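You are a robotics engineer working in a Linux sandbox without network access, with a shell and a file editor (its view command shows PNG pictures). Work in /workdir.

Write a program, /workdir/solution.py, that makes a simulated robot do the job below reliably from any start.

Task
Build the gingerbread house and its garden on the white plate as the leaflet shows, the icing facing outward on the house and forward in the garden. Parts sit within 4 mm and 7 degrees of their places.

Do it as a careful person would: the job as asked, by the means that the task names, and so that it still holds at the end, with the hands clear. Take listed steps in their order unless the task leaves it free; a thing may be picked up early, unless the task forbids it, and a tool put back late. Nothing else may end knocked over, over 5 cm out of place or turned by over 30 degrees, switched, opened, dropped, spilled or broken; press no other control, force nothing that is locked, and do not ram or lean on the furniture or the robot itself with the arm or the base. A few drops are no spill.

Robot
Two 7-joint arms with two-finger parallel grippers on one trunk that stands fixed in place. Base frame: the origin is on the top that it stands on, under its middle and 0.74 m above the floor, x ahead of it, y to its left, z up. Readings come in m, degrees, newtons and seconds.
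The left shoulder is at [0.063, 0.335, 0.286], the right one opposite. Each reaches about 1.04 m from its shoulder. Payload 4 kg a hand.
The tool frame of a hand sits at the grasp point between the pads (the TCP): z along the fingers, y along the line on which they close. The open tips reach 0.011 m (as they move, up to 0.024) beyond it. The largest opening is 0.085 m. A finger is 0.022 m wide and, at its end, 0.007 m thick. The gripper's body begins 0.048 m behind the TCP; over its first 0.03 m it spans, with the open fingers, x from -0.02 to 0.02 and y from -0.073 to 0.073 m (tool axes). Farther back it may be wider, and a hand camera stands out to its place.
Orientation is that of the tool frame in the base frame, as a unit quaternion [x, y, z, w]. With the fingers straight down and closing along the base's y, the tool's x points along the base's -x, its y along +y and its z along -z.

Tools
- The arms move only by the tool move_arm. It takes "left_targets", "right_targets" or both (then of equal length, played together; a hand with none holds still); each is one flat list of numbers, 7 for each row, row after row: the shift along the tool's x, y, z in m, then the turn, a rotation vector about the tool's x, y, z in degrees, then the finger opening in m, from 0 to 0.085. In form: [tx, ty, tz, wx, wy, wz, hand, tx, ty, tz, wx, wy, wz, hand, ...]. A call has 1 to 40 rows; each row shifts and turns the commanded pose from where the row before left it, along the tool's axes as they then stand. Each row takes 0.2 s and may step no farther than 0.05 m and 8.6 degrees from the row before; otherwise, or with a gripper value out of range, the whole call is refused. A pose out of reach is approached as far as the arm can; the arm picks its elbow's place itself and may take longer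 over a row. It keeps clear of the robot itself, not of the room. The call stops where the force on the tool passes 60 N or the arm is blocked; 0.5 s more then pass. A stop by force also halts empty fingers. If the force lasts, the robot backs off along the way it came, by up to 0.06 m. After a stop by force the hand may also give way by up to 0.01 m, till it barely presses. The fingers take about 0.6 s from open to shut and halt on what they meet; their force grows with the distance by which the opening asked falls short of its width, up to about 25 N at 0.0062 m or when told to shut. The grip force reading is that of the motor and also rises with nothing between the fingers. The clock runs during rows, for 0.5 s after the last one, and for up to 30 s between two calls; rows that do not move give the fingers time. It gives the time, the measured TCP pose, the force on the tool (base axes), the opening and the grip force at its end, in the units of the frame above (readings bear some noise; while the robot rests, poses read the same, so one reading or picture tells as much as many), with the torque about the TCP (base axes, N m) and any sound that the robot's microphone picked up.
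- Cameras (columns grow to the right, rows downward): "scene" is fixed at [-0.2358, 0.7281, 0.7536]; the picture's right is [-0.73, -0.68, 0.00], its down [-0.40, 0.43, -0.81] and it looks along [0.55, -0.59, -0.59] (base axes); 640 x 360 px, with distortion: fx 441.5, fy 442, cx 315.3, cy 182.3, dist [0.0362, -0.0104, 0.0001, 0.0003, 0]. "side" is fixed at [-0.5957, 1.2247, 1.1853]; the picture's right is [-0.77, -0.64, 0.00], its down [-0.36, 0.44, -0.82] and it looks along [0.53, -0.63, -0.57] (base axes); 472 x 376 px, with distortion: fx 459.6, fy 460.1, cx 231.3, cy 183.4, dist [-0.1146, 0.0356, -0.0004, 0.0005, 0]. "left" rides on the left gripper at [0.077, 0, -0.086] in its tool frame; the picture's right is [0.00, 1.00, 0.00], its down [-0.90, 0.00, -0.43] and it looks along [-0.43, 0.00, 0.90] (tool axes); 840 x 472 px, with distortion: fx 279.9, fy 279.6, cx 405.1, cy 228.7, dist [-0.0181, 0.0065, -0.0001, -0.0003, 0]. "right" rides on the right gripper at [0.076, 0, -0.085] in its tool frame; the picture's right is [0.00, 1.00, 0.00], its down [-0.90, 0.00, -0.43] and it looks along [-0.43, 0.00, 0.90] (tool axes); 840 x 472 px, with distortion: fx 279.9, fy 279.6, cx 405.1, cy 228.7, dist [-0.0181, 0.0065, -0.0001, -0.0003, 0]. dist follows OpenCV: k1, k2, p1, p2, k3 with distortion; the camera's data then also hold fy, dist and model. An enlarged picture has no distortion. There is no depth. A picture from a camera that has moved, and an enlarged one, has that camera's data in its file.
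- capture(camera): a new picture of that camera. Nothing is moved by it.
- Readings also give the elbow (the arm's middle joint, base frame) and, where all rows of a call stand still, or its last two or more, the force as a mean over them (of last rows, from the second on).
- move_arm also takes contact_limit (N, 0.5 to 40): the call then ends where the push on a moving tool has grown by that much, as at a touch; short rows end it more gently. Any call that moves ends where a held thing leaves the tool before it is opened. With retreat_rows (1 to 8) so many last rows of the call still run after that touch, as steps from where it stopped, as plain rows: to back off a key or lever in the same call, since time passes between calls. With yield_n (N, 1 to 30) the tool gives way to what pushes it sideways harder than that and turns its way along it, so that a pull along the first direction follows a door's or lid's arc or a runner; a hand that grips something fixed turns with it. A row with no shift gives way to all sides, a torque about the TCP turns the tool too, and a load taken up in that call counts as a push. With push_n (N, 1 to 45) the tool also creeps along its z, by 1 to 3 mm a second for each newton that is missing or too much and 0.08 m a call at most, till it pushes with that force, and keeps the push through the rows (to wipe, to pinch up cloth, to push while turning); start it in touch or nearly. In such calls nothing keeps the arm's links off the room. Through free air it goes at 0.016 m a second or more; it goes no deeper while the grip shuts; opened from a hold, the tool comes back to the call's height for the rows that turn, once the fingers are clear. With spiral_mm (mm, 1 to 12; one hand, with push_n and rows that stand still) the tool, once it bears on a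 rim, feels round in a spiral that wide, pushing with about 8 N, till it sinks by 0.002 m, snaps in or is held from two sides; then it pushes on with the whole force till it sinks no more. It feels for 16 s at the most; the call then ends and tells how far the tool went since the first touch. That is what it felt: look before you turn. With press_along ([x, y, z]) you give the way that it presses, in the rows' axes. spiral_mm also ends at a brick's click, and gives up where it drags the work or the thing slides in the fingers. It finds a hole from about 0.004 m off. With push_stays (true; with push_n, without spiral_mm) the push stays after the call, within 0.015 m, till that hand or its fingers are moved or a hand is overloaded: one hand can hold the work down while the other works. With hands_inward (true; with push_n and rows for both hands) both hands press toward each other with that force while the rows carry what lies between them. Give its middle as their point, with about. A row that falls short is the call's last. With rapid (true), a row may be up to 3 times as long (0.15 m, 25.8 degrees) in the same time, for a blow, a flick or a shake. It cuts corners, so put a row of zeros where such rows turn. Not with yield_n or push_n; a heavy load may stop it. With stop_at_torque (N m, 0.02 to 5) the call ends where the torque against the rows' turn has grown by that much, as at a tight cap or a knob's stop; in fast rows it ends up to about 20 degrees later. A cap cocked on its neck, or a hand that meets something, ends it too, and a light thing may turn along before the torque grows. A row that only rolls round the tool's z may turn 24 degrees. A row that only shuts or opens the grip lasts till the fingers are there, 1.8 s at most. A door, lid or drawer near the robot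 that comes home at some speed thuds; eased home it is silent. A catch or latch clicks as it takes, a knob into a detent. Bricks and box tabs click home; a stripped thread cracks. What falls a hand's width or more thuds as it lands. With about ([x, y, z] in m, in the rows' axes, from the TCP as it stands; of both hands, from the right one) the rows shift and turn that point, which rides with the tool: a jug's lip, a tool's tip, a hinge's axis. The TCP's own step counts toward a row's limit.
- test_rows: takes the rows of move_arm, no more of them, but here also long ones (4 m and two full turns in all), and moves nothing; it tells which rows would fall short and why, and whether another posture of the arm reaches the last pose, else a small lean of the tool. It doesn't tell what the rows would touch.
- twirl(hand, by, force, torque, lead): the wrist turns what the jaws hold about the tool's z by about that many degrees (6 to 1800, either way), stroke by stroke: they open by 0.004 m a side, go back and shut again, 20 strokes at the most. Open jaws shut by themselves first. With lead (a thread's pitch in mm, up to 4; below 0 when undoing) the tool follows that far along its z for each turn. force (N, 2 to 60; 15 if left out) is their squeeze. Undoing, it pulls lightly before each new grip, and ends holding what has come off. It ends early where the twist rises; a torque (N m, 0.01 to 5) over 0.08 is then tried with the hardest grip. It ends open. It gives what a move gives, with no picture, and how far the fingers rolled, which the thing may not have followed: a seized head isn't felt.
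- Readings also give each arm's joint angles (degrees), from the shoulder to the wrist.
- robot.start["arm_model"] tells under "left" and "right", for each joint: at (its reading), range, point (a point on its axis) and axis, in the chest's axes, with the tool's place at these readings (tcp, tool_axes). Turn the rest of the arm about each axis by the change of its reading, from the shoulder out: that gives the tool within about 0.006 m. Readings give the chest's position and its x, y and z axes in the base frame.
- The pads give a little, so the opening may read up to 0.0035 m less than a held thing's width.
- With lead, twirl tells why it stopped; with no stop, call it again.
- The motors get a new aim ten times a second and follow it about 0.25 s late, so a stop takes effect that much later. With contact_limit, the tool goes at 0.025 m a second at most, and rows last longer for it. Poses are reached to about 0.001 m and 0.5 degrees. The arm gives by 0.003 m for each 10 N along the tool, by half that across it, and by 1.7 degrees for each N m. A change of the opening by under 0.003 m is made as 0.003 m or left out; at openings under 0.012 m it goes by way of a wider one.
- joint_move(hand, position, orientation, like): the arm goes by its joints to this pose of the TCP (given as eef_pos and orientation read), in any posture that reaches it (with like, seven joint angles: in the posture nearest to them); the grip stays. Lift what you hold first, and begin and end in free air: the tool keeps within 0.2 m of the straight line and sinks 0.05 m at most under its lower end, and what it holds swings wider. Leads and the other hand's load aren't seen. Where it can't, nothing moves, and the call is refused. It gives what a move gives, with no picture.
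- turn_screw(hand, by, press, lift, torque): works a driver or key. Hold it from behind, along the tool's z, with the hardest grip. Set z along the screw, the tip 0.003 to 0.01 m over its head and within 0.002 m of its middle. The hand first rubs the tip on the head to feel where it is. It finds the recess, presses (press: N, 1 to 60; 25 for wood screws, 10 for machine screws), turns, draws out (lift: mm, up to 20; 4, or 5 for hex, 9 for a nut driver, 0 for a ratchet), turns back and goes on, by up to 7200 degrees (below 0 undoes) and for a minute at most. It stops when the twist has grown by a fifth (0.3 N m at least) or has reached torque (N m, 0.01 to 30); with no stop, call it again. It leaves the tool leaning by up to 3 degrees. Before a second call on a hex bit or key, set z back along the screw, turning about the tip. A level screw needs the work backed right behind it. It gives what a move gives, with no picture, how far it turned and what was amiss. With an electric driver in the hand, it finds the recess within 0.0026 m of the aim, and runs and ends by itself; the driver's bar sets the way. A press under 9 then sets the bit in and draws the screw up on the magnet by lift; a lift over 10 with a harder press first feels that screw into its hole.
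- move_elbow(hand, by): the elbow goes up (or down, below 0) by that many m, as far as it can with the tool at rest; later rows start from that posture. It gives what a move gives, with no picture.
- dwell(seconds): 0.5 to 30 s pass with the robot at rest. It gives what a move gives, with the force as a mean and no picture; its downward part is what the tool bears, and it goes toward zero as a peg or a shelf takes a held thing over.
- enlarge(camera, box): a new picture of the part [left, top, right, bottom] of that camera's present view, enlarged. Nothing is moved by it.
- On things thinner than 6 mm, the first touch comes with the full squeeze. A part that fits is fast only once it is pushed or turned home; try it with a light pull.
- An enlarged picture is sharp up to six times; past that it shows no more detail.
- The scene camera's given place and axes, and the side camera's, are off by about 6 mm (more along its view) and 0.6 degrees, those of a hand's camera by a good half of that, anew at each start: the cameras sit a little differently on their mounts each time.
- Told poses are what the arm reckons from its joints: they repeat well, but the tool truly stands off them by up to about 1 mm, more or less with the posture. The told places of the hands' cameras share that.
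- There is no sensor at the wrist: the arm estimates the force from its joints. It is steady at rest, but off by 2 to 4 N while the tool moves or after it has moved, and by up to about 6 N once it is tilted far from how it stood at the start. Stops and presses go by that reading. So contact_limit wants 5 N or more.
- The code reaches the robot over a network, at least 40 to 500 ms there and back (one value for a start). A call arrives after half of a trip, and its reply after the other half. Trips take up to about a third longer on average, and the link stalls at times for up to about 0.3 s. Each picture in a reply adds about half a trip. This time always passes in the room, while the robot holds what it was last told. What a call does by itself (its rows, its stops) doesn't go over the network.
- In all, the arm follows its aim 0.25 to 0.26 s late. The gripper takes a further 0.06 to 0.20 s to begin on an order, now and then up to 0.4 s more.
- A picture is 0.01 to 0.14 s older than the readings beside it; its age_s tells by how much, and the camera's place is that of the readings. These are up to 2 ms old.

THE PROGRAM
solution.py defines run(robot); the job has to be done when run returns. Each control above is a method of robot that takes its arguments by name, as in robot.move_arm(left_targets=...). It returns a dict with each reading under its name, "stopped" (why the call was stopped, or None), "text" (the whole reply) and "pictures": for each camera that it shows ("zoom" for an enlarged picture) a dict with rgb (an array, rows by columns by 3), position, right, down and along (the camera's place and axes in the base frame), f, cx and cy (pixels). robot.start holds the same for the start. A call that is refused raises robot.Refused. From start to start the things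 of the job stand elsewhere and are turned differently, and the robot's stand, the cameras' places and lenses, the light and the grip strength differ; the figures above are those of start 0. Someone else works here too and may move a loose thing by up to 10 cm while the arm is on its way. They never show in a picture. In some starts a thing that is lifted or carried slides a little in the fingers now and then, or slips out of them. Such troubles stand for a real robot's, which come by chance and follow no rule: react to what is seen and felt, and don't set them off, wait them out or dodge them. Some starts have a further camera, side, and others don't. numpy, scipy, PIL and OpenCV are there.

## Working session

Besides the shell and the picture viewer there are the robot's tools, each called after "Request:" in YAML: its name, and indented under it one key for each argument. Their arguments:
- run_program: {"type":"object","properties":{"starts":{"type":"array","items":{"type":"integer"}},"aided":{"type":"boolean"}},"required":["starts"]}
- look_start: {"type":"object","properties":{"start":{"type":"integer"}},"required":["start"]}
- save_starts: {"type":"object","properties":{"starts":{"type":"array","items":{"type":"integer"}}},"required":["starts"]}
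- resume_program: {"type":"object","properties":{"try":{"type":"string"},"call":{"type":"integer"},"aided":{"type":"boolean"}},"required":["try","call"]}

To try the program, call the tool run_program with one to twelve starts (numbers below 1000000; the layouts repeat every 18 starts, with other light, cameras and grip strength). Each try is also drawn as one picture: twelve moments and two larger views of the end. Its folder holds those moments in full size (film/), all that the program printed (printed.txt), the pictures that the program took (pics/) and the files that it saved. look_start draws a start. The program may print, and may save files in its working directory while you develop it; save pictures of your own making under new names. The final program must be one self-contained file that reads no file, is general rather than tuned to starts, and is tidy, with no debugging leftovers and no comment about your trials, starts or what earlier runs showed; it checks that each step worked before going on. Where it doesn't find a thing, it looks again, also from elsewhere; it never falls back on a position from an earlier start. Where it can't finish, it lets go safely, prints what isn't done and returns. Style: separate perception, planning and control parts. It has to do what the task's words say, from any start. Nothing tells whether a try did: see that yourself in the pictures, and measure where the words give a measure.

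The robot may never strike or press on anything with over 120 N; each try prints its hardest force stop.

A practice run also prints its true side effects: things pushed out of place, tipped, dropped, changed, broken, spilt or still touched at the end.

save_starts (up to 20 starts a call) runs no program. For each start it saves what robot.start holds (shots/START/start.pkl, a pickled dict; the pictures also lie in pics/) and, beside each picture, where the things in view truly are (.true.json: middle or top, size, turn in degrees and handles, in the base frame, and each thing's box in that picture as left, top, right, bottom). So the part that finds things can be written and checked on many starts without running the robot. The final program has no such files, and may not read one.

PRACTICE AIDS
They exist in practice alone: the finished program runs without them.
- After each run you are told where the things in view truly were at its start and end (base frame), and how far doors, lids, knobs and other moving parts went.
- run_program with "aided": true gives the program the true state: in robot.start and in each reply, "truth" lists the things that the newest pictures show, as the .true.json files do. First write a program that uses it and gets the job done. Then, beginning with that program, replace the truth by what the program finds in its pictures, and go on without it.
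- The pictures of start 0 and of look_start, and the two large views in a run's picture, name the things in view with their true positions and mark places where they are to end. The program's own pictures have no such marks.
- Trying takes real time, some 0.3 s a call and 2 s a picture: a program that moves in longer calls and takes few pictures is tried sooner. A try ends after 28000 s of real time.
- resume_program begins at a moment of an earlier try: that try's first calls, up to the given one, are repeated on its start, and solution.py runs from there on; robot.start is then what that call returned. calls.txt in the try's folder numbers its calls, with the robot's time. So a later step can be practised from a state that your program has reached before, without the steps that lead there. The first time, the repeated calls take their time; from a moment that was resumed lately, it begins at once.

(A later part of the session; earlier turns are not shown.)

```bash
cd /workdir && cat src/s4_planning.py
```

```text
# ==================================================================================================
# Planning
# ==================================================================================================

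FINGER_TIP = 24 * MM
WIDE_OPEN = 85 * MM
OPEN_BY = 9 * MM
BACK_OFF = 45 * MM
HEADROOM = 0.14
REST = np.radians([-35, 5, 0, 80, 0, 95, 0])
MAST = as_balls([(0, 0, 0.02), (0, 0, 0.08), (0, 0, 0.13)], 0.062)
MAST = join_balls([MAST, as_balls([(-0.45 * rise, 0, 0.14 + rise) for rise in span(0.03, 0.7, 0.04)], 0.04)])


# ---- The arms ----

def hand_balls(opening):
    """The gripper, its camera and the wrist, in the tool's frame."""
    half, tip = opening / MM / 2, FINGER_TIP / MM - 13 * (max(opening - 10 * MM, 0) / (75 * MM)) ** 2
    links = np.linspace((half + 14, tip - 40), (55 + half / 5, -62), 5).tolist() + [(46, -74), (32, -85)]
    finger = [(x, half + 3.5, tip - back, 3.5) for x in (-7.8, -2.6, 2.6, 7.8) for back in (3.2, 9)]
    finger += [(x, half + 8, tip - back, 6) for x in (-5.5, 5.5) for back in (12, 20, 28, 35)]
    finger += [(x, y, z, 10) for x in (-8, 8) for y, z in links]
    body = [(0, 0, -72, 24), (0, 0, -105, 40), (0, 0, -135, 40), (-38, 0, -101, 26), (84, 0, -98, 27),
            (55, 0, -118, 24), (55, -18, -180, 34), (55, 18, -180, 34)]
    body += [(0, 0, z, 50) for z in (-180, -225, -270, -310)]
    return np.array(finger + [(x, -y, z, r) for x, y, z, r in finger] + body) * MM


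class Kinematics:
    """One arm's joints, from the robot's own model of it. Joint angles are in radians here."""

    def __init__(self, start, side):
        model = start["arm_model"][side]
        chest = make_pose(np.array(start["chest axes"]).T, start["chest position"])
        self.zero, self.limits = np.radians(model["at"]), np.radians(model["range"])
        self.limits[3, 0] = np.radians(12)
        self.axes = unit(np.array(model["axis"]) @ chest[:3, :3].T)
        self.points = transform(chest, model["point"])
        self.tool = make_pose(Rotation.from_quat(start[side + "_orientation"]).as_matrix(), start[side + "_eef_pos"])
        self.shoulder = self.points[1]
        self.upper_arm, self.forearm = (np.linalg.norm(self.points[i + 2] - self.points[i]) for i in (1, 3))
        self.wrist_to_tool = np.linalg.norm(self.tool[:3, 3] - self.points[5])
        self.column = as_balls([(*self.shoulder[:2], z) for z in span(0.0, self.shoulder[2], 0.05)], 0.056)

    def forward(self, joints):
        """Tool poses, and the joints' points and axes, for a stack of postures."""
        chain, points, axes = np.tile(np.eye(4), (len(joints), 1, 1)), [], []
        for point, axis, angles in zip(self.points, self.axes, (joints - self.zero).T):
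            points.append(chain[:, :3, :3] @ point + chain[:, :3, 3])
            axes.append(chain[:, :3, :3] @ axis)
            link = np.tile(np.eye(4), (len(joints), 1, 1))
            link[:, :3, :3] = Rotation.from_rotvec(angles[:, None] * axis).as_matrix()
            link[:, :3, 3] = point - link[:, :3, :3] @ point
            chain = chain @ link
        return chain @ self.tool, np.stack(points, 1), np.stack(axes, 1)

    def solve(self, tools):
        """Elbow-up postures for a stack of tool poses, and their degrees to the nearest joint limit."""
        def angle_about(axis, first, second):
            return np.arctan2(dot(np.cross(first, second), axis), dot(first, second))

        wrist = tools[:, :3, 3] - self.wrist_to_tool * tools[:, :3, 2]
        reach, a, b = wrist - self.shoulder, self.upper_arm, self.forearm
        far = np.clip(np.linalg.norm(reach, axis=1), 0.15, a + b - 0.004)
        joints = np.zeros((len(tools), 7))
        joints[:, 0] = np.sign(self.axes[0, 2]) * np.arctan2(reach[:, 1], reach[:, 0])
        joints[:, 1] = np.radians(angle_between(reach, UP)) - np.arccos((a * a + far * far - b * b) / (2 * a * far))
        joints[:, 3] = np.pi - np.arccos((a * a + b * b - far * far) / (2 * a * b))
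        for _ in range(3):
            _, points, axes = self.forward(joints)
            rates = np.cross(axes[:, [0, 1, 3]], points[:, 5:6] - points[:, [0, 1, 3]])
            normal = rates @ rates.transpose(0, 2, 1) + 1e-5 * np.eye(3)
            step = np.linalg.solve(normal, rates @ (wrist - points[:, 5])[..., None])
            joints[:, [0, 1, 3]] += np.clip(step[..., 0], -0.4, 0.4)
        reached, points, axes = self.forward(joints)
        hinge = unit(np.cross(reached[:, :3, 2], tools[:, :3, 2]))
        joints[:, 4] = angle_about(axes[:, 4], axes[:, 5], hinge)
        joints[:, 5] = angle_about(hinge, reached[:, :3, 2], tools[:, :3, 2])
        flipped = np.abs(joints[:, 4]) > np.radians(125)
        joints[flipped, 4] -= np.pi * np.sign(joints[flipped, 4])
        joints[flipped, 5] *= -1
        reached, _, axes = self.forward(joints)
        joints[:, 6] = angle_about(axes[:, 6], reached[:, :3, 0], tools[:, :3, 0])
        miss = np.linalg.norm(self.forward(joints)[0][:, :3, 3] - tools[:, :3, 3], axis=1)
        margin = np.degrees(np.minimum(joints - self.limits[:, 0], self.limits[:, 1] - joints).min(1))
        margin = np.minimum(margin, np.degrees(np.abs(joints[:, 5])) - 10)
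        return joints, np.where(miss < 4 * MM, margin, -90.0)

    def body(self, joints, in_tool):
        """For a stack of postures, the balls that ride on the tool followed by those of the links."""
        tools, points, _ = self.forward(joints)
        shoulder, elbow, wrist = points[:, 1], points[:, 3], points[:, 5]
        links = np.concatenate([np.linspace(shoulder, elbow, 9)[2:], np.linspace(elbow, wrist, 7)[1:]])
        links = np.concatenate([links, np.full(links.shape[:2] + (1,), 0.055)], axis=2).transpose(1, 0, 2)
        return np.concatenate([move_balls(tools, in_tool), links], axis=1)


# ---- What is in the way ----

class Obstacles:
    """What one arm has to keep clear of. Beyond the far edge of the work, unknown things may stand."""
    FAR = 40 * MM

    def __init__(self, balls, column, far_edge, floor=TRAY_FLOOR):
        fine = balls[:, 3] < 9 * MM
        self.fine, self.coarse = balls[fine], balls[~fine]
        self.column, self.far_edge, self.floor = column, far_edge, floor
        self.tree = cKDTree(self.fine[:, :3])

    def gap(self, bodies):
        """The least distance of each body in a stack from the known obstacles and from the trays."""
        def against(balls, others):
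            these, those = balls[..., :3], others[:, :3]
            squares = dot(these, these)[..., None] - 2 * these @ those.T + dot(those, those)
            return (np.sqrt(np.maximum(squares, 0)) - others[:, 3] - balls[..., 3:]).min((1, 2))

        slim = bodies[0, :, 3] < 9 * MM
        over_floor = bodies[..., 2] - bodies[..., 3] - np.where(slim, self.floor, 25 * MM)
        distance, nearest = self.tree.query(bodies[..., :3], distance_upper_bound=0.07)
        to_fine = distance - np.r_[self.fine[:, 3], 0.0][nearest] - bodies[..., 3]
        on_hand = bodies[:, ~slim & (bodies[0, :, 3] < 0.054)]
        gaps = [over_floor.min(1), to_fine.min(1), against(bodies, self.coarse), against(on_hand, self.column)]
        return np.minimum(np.min(gaps, axis=0), self.FAR)

    def height(self, bodies, near_floor=HEADROOM):
        """How far each body stays above anything that could stand unnoticed on the table."""
        beyond = bodies[..., 0] + bodies[..., 3] - self.far_edge
        floor = np.where(beyond > 0, HEADROOM + 0.15 * ramp(beyond, 0.08, 0.17), near_floor)
        return (bodies[..., 2] - bodies[..., 3] - floor).min(1)

    def room(self, bodies):
        """The clearance for free motion, which stays above the work."""
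        return np.minimum(self.gap(bodies) - 20 * MM, self.height(bodies))


class World:
    """What is known of the table. Each arm keeps its own pose of the plate, as the two differ slightly."""

    def __init__(self, arms):
        self.arms, self.plates = arms, {}
        self.loose, self.built = [], {}
        self.clutter, self.vacant = NO_BALLS, []
        self.far_edge = 0.4
        self.failed = []

    def other(self, arm):
        return self.arms[1 - self.arms.index(arm)]

    def parts(self, arm, but=None):
        return [part for part in self.loose if part is not but] + parts_on(self.plates.get(arm), self.built)

    def open_places(self):
        """The empty places of the first step of the leaflet that has any."""
        steps = ([place for place in step if place not in self.built] for step in LEAFLET)
        return next(filter(None, steps), [])

    def lacking(self):
        """The shapes that are still needed but are neither in a hand nor known to lie anywhere."""
        at_hand = [part for part in self.loose + [arm.held for arm in self.arms] if part and part.sure]
        needed = Counter(place.shape for place in ALL_PLACES if place not in self.built)
        return list(needed - Counter(part.shape for part in at_hand))

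    def adopt(self, arm, part):
        """Notes a part that has been found: as built if it sits in a place of its own, else as loose."""
        pose = inverse(self.plates[arm]) @ part.pose
        for place in ALL_PLACES:
            if place.shape is part.shape and part.sure and place not in self.built and place.holds(pose):
                self.built[place] = pose
                return
        self.loose.append(part)

    def obstacles(self, arm, but=None, other_postures=None):
        """All that an arm must avoid but one part; the other arm counts in the given postures or as it stands."""
        balls = [part.balls for part in self.parts(arm, but)]
        balls += [self.clutter, MAST, self.other(arm).balls(other_postures)]
        floor = min(TRAY_FLOOR, np.min(but.balls[:, 2] - but.balls[:, 3])) if but else TRAY_FLOOR
        return Obstacles(join_balls(balls), arm.kinematics.column, self.far_edge, floor)


def plan_route(kinematics, start, goal, in_tool, obstacles):
    """Postures that lead from start to goal through free air by straight joint motion, or None."""
    def room(first, last):
        steps = np.linspace(first, last, 2 + int(np.degrees(np.abs(last - first).max()) / 3))
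        return obstacles.room(kinematics.body(steps, in_tool)).min()

    needed = min(room(start, start), room(goal, goal), 0.0) - 6 * MM
    ends = kinematics.forward(np.array([start, goal]))[0]
    lifts = [kinematics.solve(shifted(ends, rise * UP)) for rise in (0.06, 0.14)]
    first, last = ([[]] + [[joints[i]] for joints, margin in lifts if margin[i] > 2] for i in (0, 1))
    rests = [np.r_[base, REST[1:6], roll] for base in (REST[0], start[0], goal[0]) for roll in (start[6], goal[6])]
    for middle in [[]] + [[posture] for posture in rests]:
        for before, after in itertools.product(first, last):
            route = [start, *before, *middle, *after, goal]
            if all(room(a, b) >= needed for a, b in zip(route, route[1:])):
                return route
    return None


# ---- Views ----

def camera_pose(eye, target, roll=0.0, squint=0.0):
    """A hand camera's pose that has the target in the part of its picture which the fingers leave free."""
    along = unit(target - eye)
    right = unit(np.cross(UP, along))
    level = make_pose(np.column_stack([right, np.cross(along, right), along]), eye)
    return level @ turn("z", roll) @ turn("y", squint) @ turn("x", -14)


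def eyes_near(target, azimuth, elevation, distance):
    """Camera places about a wished-for one, each with the cost of its departure."""
    return [(target + (distance + farther) * direction(azimuth + turned, min(elevation + raised, 86)),
             abs(turned) / 15 + raised / 8 + farther / 0.05)
            for turned in (0, -15, 15, -30, 30, -50, 50) for raised in (0, 8, 16) for farther in (0, 0.05, 0.1)]


def sight_share(part, eye, blockers, backdrop=NO_BALLS):
    """The share of a part's lower silhouette that an eye can see, and tell from what is behind it."""
    contours = part.shape.contours(transform(inverse(part.pose), eye))
    points = transform(part.pose, np.vstack([points for _, points, _ in contours]))
    points = points[points[:, 2] < points[:, 2].min() + 35 * MM][::2]
    lost = np.maximum(hidden(points, eye, blockers), 0.7 * hidden(points, eye, backdrop, behind=0.3))
    return 1.0 - lost.mean()


def eyes_beside(part, own_eye, blockers, backdrop):
    """Camera places that see a held part across the line of sight of the hand that holds it."""
    foot = part.centre
    foot[2] = part.balls[:, 2].min() + 15 * MM
    own = unit((own_eye - foot) * [1, 1, 0])
    eyes = []
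    for azimuth, elevation in itertools.product(range(0, 360, 15), (28, 38, 48, 58)):
        across = np.linalg.norm(np.cross(own, direction(azimuth, 0)))
        if across > 0.55:
            way = direction(azimuth, elevation)
            share = sight_share(part, foot + 0.3 * way, blockers, backdrop)
            cost = 6 * (1 - across) + 8 * (1 - share) + elevation / 20
            eyes += [(foot + distance * way, cost + distance / 0.1) for distance in (0.26, 0.33, 0.4) if share > 0.25]
    return foot, eyes


def plan_views(arm, target, eyes, rolls, squints, obstacles):
    """The postures that give one of the views: best first, and last those to which the straight way is blocked."""
    def free(postures):
        return obstacles.room(arm.kinematics.body(postures, arm.in_tool())) > 0 if len(postures) else []

    views = [(eye, roll, squint, cost + abs(squint) / 40)
             for (eye, cost), roll, squint in itertools.product(eyes, rolls, squints)]
    if not views:
        return
    tools = np.array([camera_pose(eye, target, roll, squint) for eye, roll, squint, _ in views]) @ inverse(arm.camera)
    joints, margin = arm.kinematics.solve(tools)
    costs = np.array([view[3] for view in views]) + np.degrees(np.abs(joints - arm.joints).max(1)) / 90
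    joints, blocked = joints[margin > 5][np.argsort(costs[margin > 5])], []
    for batch in np.split(joints, range(40, len(joints), 40)):
        for posture in batch[free(batch)]:
            if free(np.linspace(arm.joints, posture, 8)[3:-1]).all():
                yield posture
            else:
                blocked.append(posture)
    yield from blocked


# ---- Grasps ----

@dataclass(frozen=True)
class Grip:
    """The opening that the fingers read on a thing, as a rule and at least, and by how much less is asked of
    them, at first and at most. The parts are brittle, so that difference stays small.
    """
    width: float
    least: float
    squeeze: float
    most: float


FACE_GRIP = Grip(6.8 * MM, 6.1 * MM, 0.4 * MM, 0.7 * MM)
KNOB_GRIP = Grip(17.0 * MM, 15.5 * MM, 0.4 * MM, 0.9 * MM)
HEAD_GRIP = Grip(20.8 * MM, 18.5 * MM, 0.6 * MM, 0.9 * MM)
BALL_GRIP = Grip(23.2 * MM, 19.5 * MM, 0.6 * MM, 0.9 * MM)
STICK_GRIP = Grip(5.8 * MM, 4.5 * MM, 0.4 * MM, 0.9 * MM)
CANDY_GRIP = Grip(10.9 * MM, 9.0 * MM, 1.0 * MM, 2.0 * MM)
FACE_SPOTS = {WINDOW_GABLE: [(0, 103)], DOOR_GABLE: [(0, 103)], TREE: [(0, 65)], MAN: [(0, 61)],
              WALL: [(0, 54), (-16, 54), (16, 54)], FENCE: [(0, 30), (-14.4, 30), (14.4, 30)]}


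@dataclass(eq=False)
class Grasp:
    """The tool's pose in a part's frame, and the spot between the pads in the tool's frame."""
    tool: np.ndarray
    spot: np.ndarray
    grip: Grip
    cost: float


def pinches(frame, tilt, grip, depth, cost=0.0, sideways=0.0):
    """Both ways to pinch a frame's origin along its y, coming down its z and tilted about that y."""
    for flip in (1, -1):
        spot = np.array([flip * sideways, 0.0, FINGER_TIP - depth])
        tool = frame @ turn("y", 180 + tilt) @ turn("z", 90 - 90 * flip) @ shift(*-spot)
        yield Grasp(tool, spot, grip, cost)


def low_corner_depth(reach, tilt):
    """How far past a spot the tips may go if their lowest corner is to reach so far below it."""
    return (reach - 11 * MM * abs(np.sin(np.radians(tilt)))) / np.cos(np.radians(tilt))


def grasps_of(part):
    """The grasps that suit a part's shape and come more or less from above."""
    shape, grasps = part.shape, []
    for x, z in FACE_SPOTS.get(shape, []):
        for tilt in span(-55, 55, 5):
            grasps += pinches(shift(x * MM, 0, z * MM), tilt, FACE_GRIP, 9 * MM, abs(x) / 12)
    if shape is MAN:
        for tilt in span(-30, 30, 7.5):
            depth = min(6.5 * MM, low_corner_depth(9 * MM, tilt))
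            grasps += pinches(shift(z=59.5 * MM) @ turn("z", 90), tilt, HEAD_GRIP, depth)
    if shape is ROOF:
        for azimuth, tilt in itertools.product(range(0, 180, 30), span(-40, 40, 10)):
            frame = shift(y=-SKIN - 9 * MM) @ turn("x", 90) @ turn("z", azimuth)
            grasps += pinches(frame, tilt, KNOB_GRIP, low_corner_depth(6.5 * MM, tilt), abs(tilt) / 20)
    if shape is CANDY:
        for roll, tilt in itertools.product(span(-45, 45, 15), span(-30, 30, 10)):
            grasps += pinches(turn("x", roll), tilt, CANDY_GRIP, low_corner_depth(3 * MM, tilt), abs(tilt) / 20)
    if shape in LOLLIPOPS and not part.lies:
        for azimuth, tilt in itertools.product(range(0, 360, 30), (0, 15, 25, 35)):
            grasps += pinches(shift(z=BALL_HEIGHT) @ turn("z", azimuth), tilt, BALL_GRIP, 6 * MM)
    elif shape in LOLLIPOPS:
        tilts = (35, 45, 55, 65, 82, 97, 112)
        for azimuth, tilt, skew in itertools.product(range(0, 360, 15), tilts, span(-30, 30, 15)):
            frame, sideways = turn("z", azimuth) @ turn("y", tilt) @ turn("z", skew), 4 * MM * (tilt < 60)
            grasps += pinches(shift(z=BALL_HEIGHT) @ frame, 0, BALL_GRIP, 5 * MM, abs(skew) / 15, sideways)
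            if tilt > 80 and skew == 0:
                grasps += pinches(shift(z=35 * MM) @ frame, 0, STICK_GRIP, 3 * MM, 3.0)
    rises = part.pose[2, :3] @ np.array([grasp.tool[:3, :3] for grasp in grasps])
    steepest = 0.4 if shape in LOLLIPOPS else 0.75
    return [grasp for grasp, (_, y, z) in zip(grasps, rises) if z < -0.55 and abs(y) < steepest]


def symmetries_of(shape):
    """The turns in a part's own frame that leave it looking the same."""
    if shape is ROOF:
        return [np.eye(4), turn("y", 180)]
    if shape is CANDY:
        return [turn("z", end) @ turn("x", roll) for end in (0, 180) for roll in span(-45, 45, 15)]
    if shape in LOLLIPOPS:
        return [turn("z", yaw) for yaw in range(0, 360, 15)]
    return [np.eye(4)]


# ---- Picking and placing ----

def aloft(tools, in_tool):
    """The tool poses raised until all that rides on the tool is above the work."""
    balls = move_balls(tools, in_tool)
    lowest = (balls[..., 2] - balls[..., 3]).min(-1)
    return shifted(tools, np.maximum(HEADROOM + 15 * MM - lowest, 0.0)[..., None] * UP)


def station_costs(arm, shape, tools, grasps, way_out, obstacles):
    """What it costs to take or leave a part with each of the tool poses, and the postures with the part aloft.

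    The cost is infinite where it can't be done.
    """
    hand = hand_balls(grasps[0].grip.width + OPEN_BY)
    backed, raised = tools @ shift(z=-BACK_OFF), shifted(tools, 30 * MM * way_out)
    raised_parts = raised @ inverse(np.array([grasp.tool for grasp in grasps]))
    bottoms = move_balls(raised_parts, shape.balls[::4])[..., 2].min(1)
    carried = shifted(raised, np.maximum(HEADROOM + 20 * MM - bottoms, 0.0)[:, None] * UP)
    stops = np.array([aloft(backed, hand), backed, tools, raised, aloft(carried, hand)])
    joints, margin = arm.kinematics.solve(stops.reshape(-1, 4, 4))
    joints, margin = joints.reshape(5, -1, 7), margin.reshape(5, -1).min(0)
    swing = np.degrees(np.abs(np.diff(joints, axis=0)).max((0, 2)))
    costs = np.full(len(tools), np.inf)
    able = np.flatnonzero((margin > 2.5) & (swing < 50))
    if len(able):
        stages = [joints[2], (joints[1] + 3 * joints[2]) / 4, joints[1], joints[3], joints[0], joints[4]]
        bodies = [arm.kinematics.body(stage[able], hand) for stage in stages]
        gap = np.min([obstacles.gap(body) for body in bodies], axis=0)
        bulk = np.min([obstacles.gap(body[:, body[0, :, 3] > 15 * MM]) for body in bodies], axis=0)
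        links = np.min([obstacles.gap(body[:, body[0, :, 3] > 9 * MM]) for body in bodies], axis=0)
        unknown = -np.minimum(obstacles.height(bodies[0], 0.0), 0.0)
        lean = angle_between(tools[able, :3, 2], -UP)
        cost = (lean / 25) ** 2 + 3 * ramp(gap, 6 * MM, MM) + 3 * ramp(links, 30 * MM, 3 * MM) + unknown / (15 * MM)
        clear = (gap > MM) & (links > 4 * MM) & (bulk > 8 * MM)
        costs[able] = np.where(clear, cost + 2 * ramp(margin[able], 10, 2), np.inf)
    return costs, joints[4]


@dataclass
class Transfer:
    """Which arm takes which part how to which place, and the part's pose there, in the place's frame."""
    arm: object
    part: Part
    grasp: Grasp
    place: Place
    goal: np.ndarray
    cost: float
    eyes_tried: list = field(default_factory=list)


def transfers_by(arm, part, grasps, place, frame, obstacles):
    """The better ways for one arm to bring a part to a place with some grasps of one kind."""
    tools = part.pose @ np.array([grasp.tool for grasp in grasps])
    picks, lifted = station_costs(arm, part.shape, tools, grasps, part.way_out, obstacles)
    picks += [grasp.cost for grasp in grasps]
    pairs = [(i, place.pose @ symmetry) for i in np.argsort(picks)[:40] if np.isfinite(picks[i])
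             for symmetry in symmetries_of(part.shape)]
    if not pairs:
        return
    chosen = [i for i, _ in pairs]
    tools = np.array([frame @ shifted(goal, place.drop * place.way_out) @ grasps[i].tool for i, goal in pairs])
    way_out = frame[:3, :3] @ place.way_out
    costs, arrived = station_costs(arm, part.shape, tools, [grasps[i] for i in chosen], way_out, obstacles)
    costs += picks[chosen] + np.degrees(np.abs(arrived - lifted[chosen]).max(1)) / 250
    for k in np.argsort(costs)[:8]:
        if np.isfinite(costs[k]):
            rise = (place.depth + 3 * MM) * UP
            eye, goal = transform(tools[k], arm.camera[:3, 3]) + rise, pairs[k][1]
            unseen = 1 - sight_share(Part(part.shape, shifted(frame @ goal, rise)), eye, obstacles.fine)
            yield Transfer(arm, part, grasps[chosen[k]], place, goal, costs[k] + 4 * unseen)


def cost_of(transfer):
    return transfer.cost if transfer else 100.0


def plan_transfer(world, part, place, on_plate=True):
    """The best way for either arm to bring a part to a place, or None. Grasps that have failed cost more."""
    transfers, grasps = [], grasps_of(part)
    for grasp, failed in itertools.product(grasps, world.failed):
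        if failed.part.shape is part.shape and np.abs(failed.grasp.tool - grasp.tool).max() < 0.2:
            grasp.cost += 1.5
    for arm, grip in itertools.product(world.arms, dict.fromkeys(grasp.grip for grasp in grasps)):
        frame, obstacles = world.plates[arm] if on_plate else np.eye(4), world.obstacles(arm, part, REST[None])
        alike = [grasp for grasp in grasps if grasp.grip is grip]
        transfers += transfers_by(arm, part, alike, place, frame, obstacles)
    return min(transfers, key=cost_of, default=None)


def plan_next(world, parts, places):
    """The easiest transfer of the best way to share out like parts among their places."""
    plans = {(part, place): plan_transfer(world, part, place) for part in parts for place in places}
    shares = [list(zip(some_parts, some_places)) for some_parts in itertools.permutations(parts)
              for some_places in itertools.permutations(places)]
    best = min(shares, key=lambda share: sum(cost_of(plans[pair]) for pair in share))
    return min((plans[pair] for pair in best), key=cost_of)


def plan_from_lying(world, part, place):
    """A transfer of a lying lollipop to its place or, if that is too awkward, to a vacant spot where it is not."""
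    direct = plan_transfer(world, part, place)
    if cost_of(direct) < 11:
        return direct
    lying = resting_poses(part.shape)[1]
    stages = [shift(*spot[:2]) @ turn("z", yaw) @ shift(x=-BALL_HEIGHT / 2) @ lying
              for spot in world.vacant for yaw in range(0, 360, 30)]
    costs = np.array([cost_of(plan_transfer(world, Part(part.shape, stage), place)) for stage in stages])
    log('staging', cost_of(direct), np.sort(costs)[:4])  #DBG
    for i in np.argsort(costs)[:6]:
        staging = plan_transfer(world, part, Place(part.shape, stages[i], UP, 0.0), on_plate=False)
        if staging and costs[i] + 3 < cost_of(direct):
            return staging
    return direct
```

```bash
cd /workdir && cat src/s5_control.py
```

```text
# ==================================================================================================
# Control
# ==================================================================================================

TOUCH = 6.0
HOLDING = 2.5


class Trouble(Exception):
    """A step did not work out."""


class Arm:
    """One arm with its gripper and camera.

    Its aim is the pose that it should have. The pose that the robot is commanded differs from that
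    by the error which the arm has shown lately. Its way back leads from the work to free air.
    """

    def __init__(self, robot, side):
        self.robot, self.side = robot, side
        self.kinematics = Kinematics(robot.start, side)
        self.note(robot.start)
        self.start_from(self.pose)
        self.opening, self.held, self.way_back = WIDE_OPEN, None, []
        self.lens = View(robot.start["pictures"][side])
        self.mount, self.correction = inverse(self.pose) @ self.lens.told, np.eye(4)

    def note(self, reply):
        position, orientation, joints, force, self.gap, self.squeeze = (
            reply[f"{self.side}_{name}"]
            for name in ("eef_pos", "orientation", "joint angles", "ft_force", "finger_gap", "gripper_force"))
        self.pose = make_pose(Rotation.from_quat(orientation).as_matrix(), position)
        self.joints, self.force, self.stopped = np.radians(joints), np.array(force), reply["stopped"]
        noted(self, reply)  #DBG

    def start_from(self, pose):
        self.aim, self.command, self.errors = pose, pose, [np.zeros(6)]

    # ---- Where it is ----

    @property
    def camera(self):
        return self.mount @ self.correction

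    @property
    def carried(self):
        """The held part as it stands in the base frame."""
        return Part(self.held.shape, self.pose @ self.held.pose)

    def in_tool(self):
        return join_balls([hand_balls(self.opening), self.held.balls if self.held else NO_BALLS])

    def balls(self, postures=None):
        """The whole arm with what it holds, as it stands or in all of some postures."""
        postures = self.joints[None] if postures is None else postures
        return join_balls([*self.kinematics.body(postures, self.in_tool()), self.kinematics.column])

    def hand(self, back=1.0):
        """The hand as it stands, from the tips to so far behind the tool's origin."""
        balls = hand_balls(self.gap)
        return move_balls(self.pose, balls[balls[:, 2] > -back])

    # ---- Looking ----

    def look(self, target, radius, blockers=NO_BALLS):
        """An enlarged view of all that lies within a radius of the target."""
        local = transform(inverse(self.pose @ self.camera), target)
        size = np.array(self.lens.rgb.shape[1::-1])
        scale = self.lens.f / max(local[2], 0.05)
        half = size * np.clip(scale * radius / size[1], 1 / 12, 0.499)
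        middle = np.clip(scale * local[:2] + self.lens.middle, half, size - half)
        box = np.round(np.r_[middle - half, middle + half]).astype(int).tolist()
        picture = self.robot.enlarge(camera=self.side, box=box)["pictures"]["zoom"]
        return View(picture, self.correction, join_balls([self.hand(80 * MM), blockers]))

    # ---- Moving ----

    def follow(self, route):
        """Moves through the postures of a route, by the joints."""
        for first, last in zip(route, route[1:]):
            count = int(np.ceil(np.degrees(np.abs(last - first)[:6].max()) / 50 + 1e-3))
            for joints in np.linspace(first, last, count + 1)[1:]:
                pose = self.kinematics.forward(joints[None])[0][0]
                self.note(self.robot.joint_move(
                    hand=self.side, position=pose[:3, 3].tolist(), like=np.degrees(joints).tolist(),
                    orientation=Rotation.from_matrix(pose[:3, :3]).as_quat().tolist()))
                self.start_from(pose)
                self.check()
                if self.stopped:
                    raise Trouble(f"the {self.side} arm was stopped on its way")

    def move(self, goal, pace=25 * MM, **options):
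        """Moves the tool in a straight line, by so much a row; false if something stopped it."""
        whole = step_of(inverse(self.command) @ goal @ nudge(-np.median(self.errors[-7:], axis=0)))
        count = min(int(max(length(whole[:3]) / pace, np.degrees(length(whole[3:])) / 5)) + 1, 40)
        rows, command = [], self.command
        for share in np.arange(1, count + 1) / count:
            step = step_of(inverse(command) @ self.command @ nudge(share * whole))
            along, about = np.round(step[:3], 4), np.round(np.degrees(step[3:]), 1)
            command = command @ nudge(np.r_[along, np.radians(about)])
            rows.append([*along, *about, self.opening])
        self.play(rows, **options)
        self.aim, self.command = goal, command
        self.errors.append(step_of(inverse(command) @ self.pose))
        self.check()
        return not self.stopped

    def advance(self, goal, pace=25 * MM, **options):
        """Moves toward the work and remembers the way back."""
        self.way_back.append(self.aim)
        return self.move(goal, pace, **options)

    def withdraw(self):
        """Goes back the way it came, and up to free air."""
        while self.way_back:
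            self.move(self.way_back.pop(), 8 * MM)
        above = aloft(self.aim, self.in_tool())
        if above[2, 3] > self.aim[2, 3] + MM:
            self.move(above, 15 * MM)

    def play(self, rows, **options):
        self.note(self.robot.move_arm(**{f"{self.side}_targets": np.ravel(rows).tolist()}, **options))

    def check(self):
        """Takes note of a stop, of a pose that was not reached and of a load that is lost."""
        if not self.stopped and length((self.pose - self.command)[:3, 3]) > 10 * MM:
            self.stopped = "fell short"
        if self.stopped:
            self.start_from(self.pose)
        if self.held and "left the tool" in str(self.stopped):
            name = self.held.shape.name
            self.release()
            raise Trouble(f"the {name} slipped out of the fingers")

    # ---- Gripping ----

    def set_opening(self, *openings):
        self.opening = openings[-1]
        self.play([[0, 0, 0, 0, 0, 0, opening] for opening in openings for _ in range(2)])
        self.check()

    def grip(self, grip):
        """Shuts the fingers by stages, never asking for much less than they have read; true if they hold."""
        width, squeeze, narrowest = grip.width, grip.squeeze, grip.width + grip.most + 1.5 * MM
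        for _ in range(20):
            target = width - squeeze
            asked = max(target, narrowest - grip.most)
            self.set_opening(asked + 5 * MM, asked)
            log('   grip %.1f -> %.1f %.1f N' % (asked / MM, self.gap / MM, self.squeeze))  #DBG
            narrowest = min(narrowest, self.gap)
            if self.squeeze >= HOLDING and asked == target:
                return True
            if self.squeeze < HOLDING:
                width = min(width, self.gap)
                squeeze = min(squeeze + 0.1 * MM * (asked == target), grip.most)
            if width < grip.least:
                break
        self.set_opening(grip.width + OPEN_BY)
        return False

    def release(self):
        self.held = None
        self.set_opening(self.gap + OPEN_BY)
```

```bash
cd /workdir && sed -n 1,270p src/s6_job.py
```

```text
# ==================================================================================================
# The job
# ==================================================================================================

PLATE_SPOTS = np.array([(0.28, -0.02, 0.0), (0.3, 0.2, 0.0), (0.3, -0.25, 0.0), (0.45, 0.0, 0.0)])
TRAY_SPOTS = np.array([(0.3, -0.34, 0.03), (0.3, 0.31, 0.03)])
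SEARCH_SPOTS = np.vstack([PLATE_SPOTS, [(0.3, -0.52, 0.0), (0.3, 0.52, 0.0)], TRAY_SPOTS])
ANY_ROLL = (0, 90, 180, 270)


class Crew:
    """The two arms and what they know: moves them about without collisions, and looks for things."""

    def __init__(self, robot):
        self.arms = [Arm(robot, side) for side in ("right", "left")]
        self.world = World(self.arms)

    def nearest_arm(self, point):
        return min(self.arms, key=lambda arm: (bool(arm.held), length(arm.kinematics.shoulder - point)))

    # ---- Getting about ----

    def try_to_go(self, arm, posture):
        if np.degrees(np.abs(posture - arm.joints).max()) < 1.5:
            return True
        route = plan_route(arm.kinematics, arm.joints, posture, arm.in_tool(), self.world.obstacles(arm))
        if route:
            arm.follow(route)
        return route is not None

    def go_above(self, arm, tool):
        """Brings a hand to free air above a pose, with the other arm out of the way."""
        self.park(self.world.other(arm))
        postures, margins = arm.kinematics.solve(aloft(tool, arm.in_tool())[None])
        if margins[0] < 0 or not self.try_to_go(arm, postures[0]):
            raise Trouble(f"the {arm.side} arm has no free way")

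    def try_to_park(self, arm):
        return self.try_to_go(arm, np.r_[REST[:6], arm.joints[6]])

    def park(self, arm):
        if not self.try_to_park(arm):
            raise Trouble(f"the {arm.side} arm has no free way to its rest")

    def retreat(self):
        """Brings both arms from wherever they are to their rests."""
        for arm in self.arms:
            arm.withdraw()
        for arm in [arm for arm in self.arms if not self.try_to_park(arm)]:
            self.park(arm)

    def take_stand(self, arm, target, eyes, rolls, squints=(0,), other_postures=None):
        """Brings an arm's camera to the best of the eyes that it can reach."""
        if arm.opening < WIDE_OPEN and not arm.held:
            arm.set_opening(WIDE_OPEN)
        obstacles = self.world.obstacles(arm, other_postures=other_postures)
        postures = itertools.islice(plan_views(arm, target, eyes, rolls, squints, obstacles), 12)
        return any(self.try_to_go(arm, posture) for posture in postures)

    def views_of(self, arm, target, stands, distance, radius):
        """Views of a target from about each stand: an azimuth, an elevation and the camera's possible rolls."""
        other, views = self.world.other(arm), []
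        self.park(other)
        for azimuth, elevation, rolls in stands:
            if self.take_stand(arm, target, eyes_near(target, azimuth, elevation, distance), rolls):
                views.append(arm.look(target, radius, join_balls([other.balls(), MAST])))
                keep('view', views[-1])  #DBG
        return views

    def views_around(self, arm, target, distance, radius, elevation=58, azimuths=(140, 90, 0)):
        side = np.sign(arm.kinematics.shoulder[1])
        stands = [(-azimuth * side, elevation, ANY_ROLL) for azimuth in azimuths]
        return self.views_of(arm, target, stands, distance, radius)

    # ---- The plate ----

    def search_plate(self):
        """The plate's pose and the arm that has seen it."""
        known = [plate[:3, 3] for plate in self.world.plates.values()][:1]
        for spot, arm in itertools.product([*known, *PLATE_SPOTS], self.arms[::-1]):
            for view in self.views_of(arm, spot, [(180, 80, ANY_ROLL)], 0.45, 0.24) if not arm.held else []:
                found = find_plate(view, spot, self.world.built)
                log('plate', found.pose[:3, 3] / MM, yaw_of(found.pose), found.quality)  #DBG
                if found.quality > 0.6:
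                    return found.pose, arm
        raise Trouble("the plate was not found")

    def locate_plate(self):
        """Finds the plate and, the first time, how each hand's camera really sits."""
        plate, arm = self.search_plate()
        plates = self.world.plates
        if plates:
            moved = plate @ inverse(plates[arm])
            plates.update({arm: moved @ plates[arm] for arm in self.arms})
        else:
            plates.update({arm: self.calibrate_on(plate, arm) for arm in self.arms[::-1]})

    def calibrate_on(self, plate, arm):
        side = np.sign(arm.kinematics.shoulder[1])
        stands = [(azimuth * side, 62, [roll * side]) for azimuth, roll in ((130, 0), (90, 90), (20, 180), (60, 270))]
        views = self.views_of(arm, plate[:3, 3], stands, 0.33, 0.14)
        if len(views) > 2:
            correction, found = calibrate(views, plate)
            log('cal', arm.side, len(views), found.pose[:3, 3] / MM, yaw_of(found.pose), found.quality, step6(correction))  #DBG
            if found.quality > 0.8:
                arm.correction = correction
                return found.pose
        raise Trouble("the plate could not be measured")

    # ---- The parts ----

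    def survey(self, spot, distance=0.42, radius=0.21):
        """Looks at a spot from three sides: forgets the loose parts that are gone and finds those that lack."""
        world, arm = self.world, self.nearest_arm(spot)
        views = self.views_around(arm, spot, distance, radius)
        if len(views) < 2:
            return views
        for part in list(world.loose):
            found = refit(part, views, world.parts(arm, part), 2 * MM)
            if sum(edges.expected > 20 for edges in found.traces) > 1:
                log('   again', part.shape.name, 'q %.2f' % found.quality, step6(inverse(part.pose) @ found.pose))  #DBG
                part.pose = found.pose
                if found.quality < GOOD_FIT or not part.sure:
                    world.loose.remove(part)
        found = find_parts(views, spot, world.lacking(), world.parts(arm))
        world.loose += found
        for part in found:
            self.make_out(part, views)
            world.loose.remove(part)
            world.adopt(arm, part)
            if part.centre[0] < 0.5:
                world.far_edge = max(world.far_edge, part.balls[:, 0].max())
        report_parts(found)  #DBG
        return views

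    def make_out(self, part, views):
        """Finds out which way a biscuit faces, looking at both its faces if the views don't tell."""
        arm = self.nearest_arm(part.centre)
        others = self.world.parts(arm, part)
        known = identify(part, views, others)
        if known is None:
            facing = np.degrees(np.arctan2(part.pose[1, 1], part.pose[0, 1]))
            stands = [(facing + about, 48, ANY_ROLL) for about in (0, 180)]
            log('closer look at', part.shape.name)  #DBG
            known = identify(part, self.views_of(arm, part.centre, stands, 0.33, 0.08), others)
        part.sure = known is not None
        if known:
            part.shape, part.pose = known.shape, known.pose

    def take_stock(self):
        """Surveys both trays, and then the rest of the table for as long as a part is lacking."""
        for spot in TRAY_SPOTS:
            self.survey(spot)
        for spot in SEARCH_SPOTS:
            if self.world.lacking():
                self.survey(spot)

    def parts_for(self, place):
        parts = [part for part in self.world.loose if part.shape is place.shape and part.sure]
        if not parts:
            raise Trouble(f"no {place.shape.name} was found")
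        return parts

    def inspect(self, places):
        """Looks at built parts from several sides; gives what is seen of those that are not in their places."""
        world = self.world
        arm = self.nearest_arm(world.plates[self.arms[0]][:3, 3])
        plate, amiss = world.plates[arm], {}
        views = self.views_around(arm, plate[:3, 3] + 40 * MM * UP, 0.36, 0.17, 52, (180, 100, 0, -80))
        for view in views:
            seen = register(view.among(world.parts(arm)), plate, plate[:3, 3])
            if seen is None:
                raise Trouble("the plate is not where it was")
            view.pose = plate @ inverse(seen) @ view.pose
        for place in places:
            others = parts_on(plate, {other: pose for other, pose in world.built.items() if other is not place})
            found = best_of(refit(Part(place.shape, plate @ pose), views, others, 4 * MM, leeway(3, 3, 3, 3, 3, 3))
                            for pose in (world.built[place], place.pose))
            log('   inspect', place.shape.name, 'q %.2f n %d' % (found.quality, found.in_sight), step6(inverse(plate @ place.pose) @ found.pose))  #DBG
            if found.quality > 0.4 and place.holds(inverse(plate) @ found.pose):
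                world.built[place] = inverse(plate) @ found.pose
            elif found.in_sight > 40:
                amiss[place] = Part(place.shape, found.pose, found.quality > GOOD_FIT, plate[:3, :3] @ place.way_out)
        for view in views: keep('inspect', view, [(p.shape, p.pose) for p in world.parts(arm)])  #DBG
        return amiss


class Pick:
    """Takes a part from where it stands."""

    def __init__(self, crew, transfer):
        self.crew, self.world = crew, crew.world
        self.arm, self.part, self.grasp = transfer.arm, transfer.part, transfer.grasp
        self.views = []

    def tool(self, back=0.0):
        return self.part.pose @ self.grasp.tool @ shift(z=-back)

    def look(self, reach):
        arm, part = self.arm, self.part
        self.views.append(arm.look(part.centre, 0.08))
        found = refit(part, self.views, self.world.parts(arm, part), reach)
        latest = Fit(found.pose, found.traces[-1:])
        keep('pick', self.views[-1], [(part.shape, found.pose)], found.traces[-1])  #DBG
        log('  pick look q %.2f n %d' % (latest.quality, latest.in_sight), step6(inverse(part.pose) @ found.pose))  #DBG
        if latest.in_sight > 15 and latest.quality < 0.45:
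            raise Trouble(f"the {part.shape.name} is not where it was")
        part.pose = found.pose

    def approach(self):
        arm = self.arm
        arm.set_opening(self.grasp.grip.width + OPEN_BY)
        self.crew.go_above(arm, self.tool(BACK_OFF))
        self.look(6 * MM)
        if not arm.advance(self.tool(BACK_OFF), 15 * MM):
            raise Trouble("the hand met something on its way down")
        self.look(3 * MM)
        if not (arm.advance(self.tool(BACK_OFF - 12 * MM)) and arm.move(self.tool(), contact_limit=TOUCH)):
            if self.part.lies:
                self.world.clutter = join_balls([self.world.clutter, arm.hand(-15 * MM)])
            raise Trouble(f"the fingers met something beside the {self.part.shape.name}")
        log('  at grasp', step6(inverse(self.tool()) @ arm.pose))  #DBG

    def lift(self):
        arm, part, grasp = self.arm, self.part, self.grasp
        if not arm.grip(grasp.grip):
            raise Trouble(f"the fingers did not get hold of the {part.shape.name}")
        held = inverse(arm.pose) @ part.pose
        off_middle = transform(held @ grasp.tool, grasp.spot)[1]
        arm.held, arm.way_back = Part(part.shape, shifted(held, [0, -off_middle, 0])), []
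        self.world.loose.remove(part)
        self.world.clutter = NO_BALLS
        if part.shape is ROOF and part.pose[2, 1] < -0.95:
            self.world.vacant.append(part.centre)
        arm.move(shifted(arm.aim, 16 * MM * part.way_out), 4 * MM)
        arm.withdraw()
        log('  lifted gap %.1f force %.1f' % (arm.gap / MM, arm.squeeze))  #DBG

    def perform(self):
        self.approach()
        self.lift()


class Placing:
    """Brings a held part into its place on the plate, watched from the side by the other arm."""
    HIGH, LOW, ENTERED = 16 * MM, 3 * MM, 4 * MM
    OFFSETS = np.array([(0, 0), (0, 0), (0, 0.4), (0, -0.4), (0.5, 0), (-0.5, 0), (0, 0.8), (0, -0.8)]) * MM

    def __init__(self, crew, transfer):
        self.crew, self.world, self.transfer = crew, crew.world, transfer
        self.arm, self.watcher = transfer.arm, crew.world.other(transfer.arm)
        self.place, self.name = transfer.place, transfer.place.shape.name
        self.plate, self.watched, self.offset = self.world.plates[self.arm], False, np.zeros(3)

    # ---- Poses, by their height over the part's seat ----

    @property
    def way_out(self):
        return self.plate[:3, :3] @ self.place.way_out

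    def part_at(self, height, aside=False):
        away = height * self.place.way_out + aside * np.array(self.place.aside) + self.offset
        return self.plate @ shifted(self.transfer.goal, away)

    def tool_at(self, height, aside=False):
        return self.part_at(height, aside) @ inverse(self.arm.held.pose)

    def waiting_tool(self):
        return self.tool_at(self.place.depth + self.HIGH, aside=True)
```

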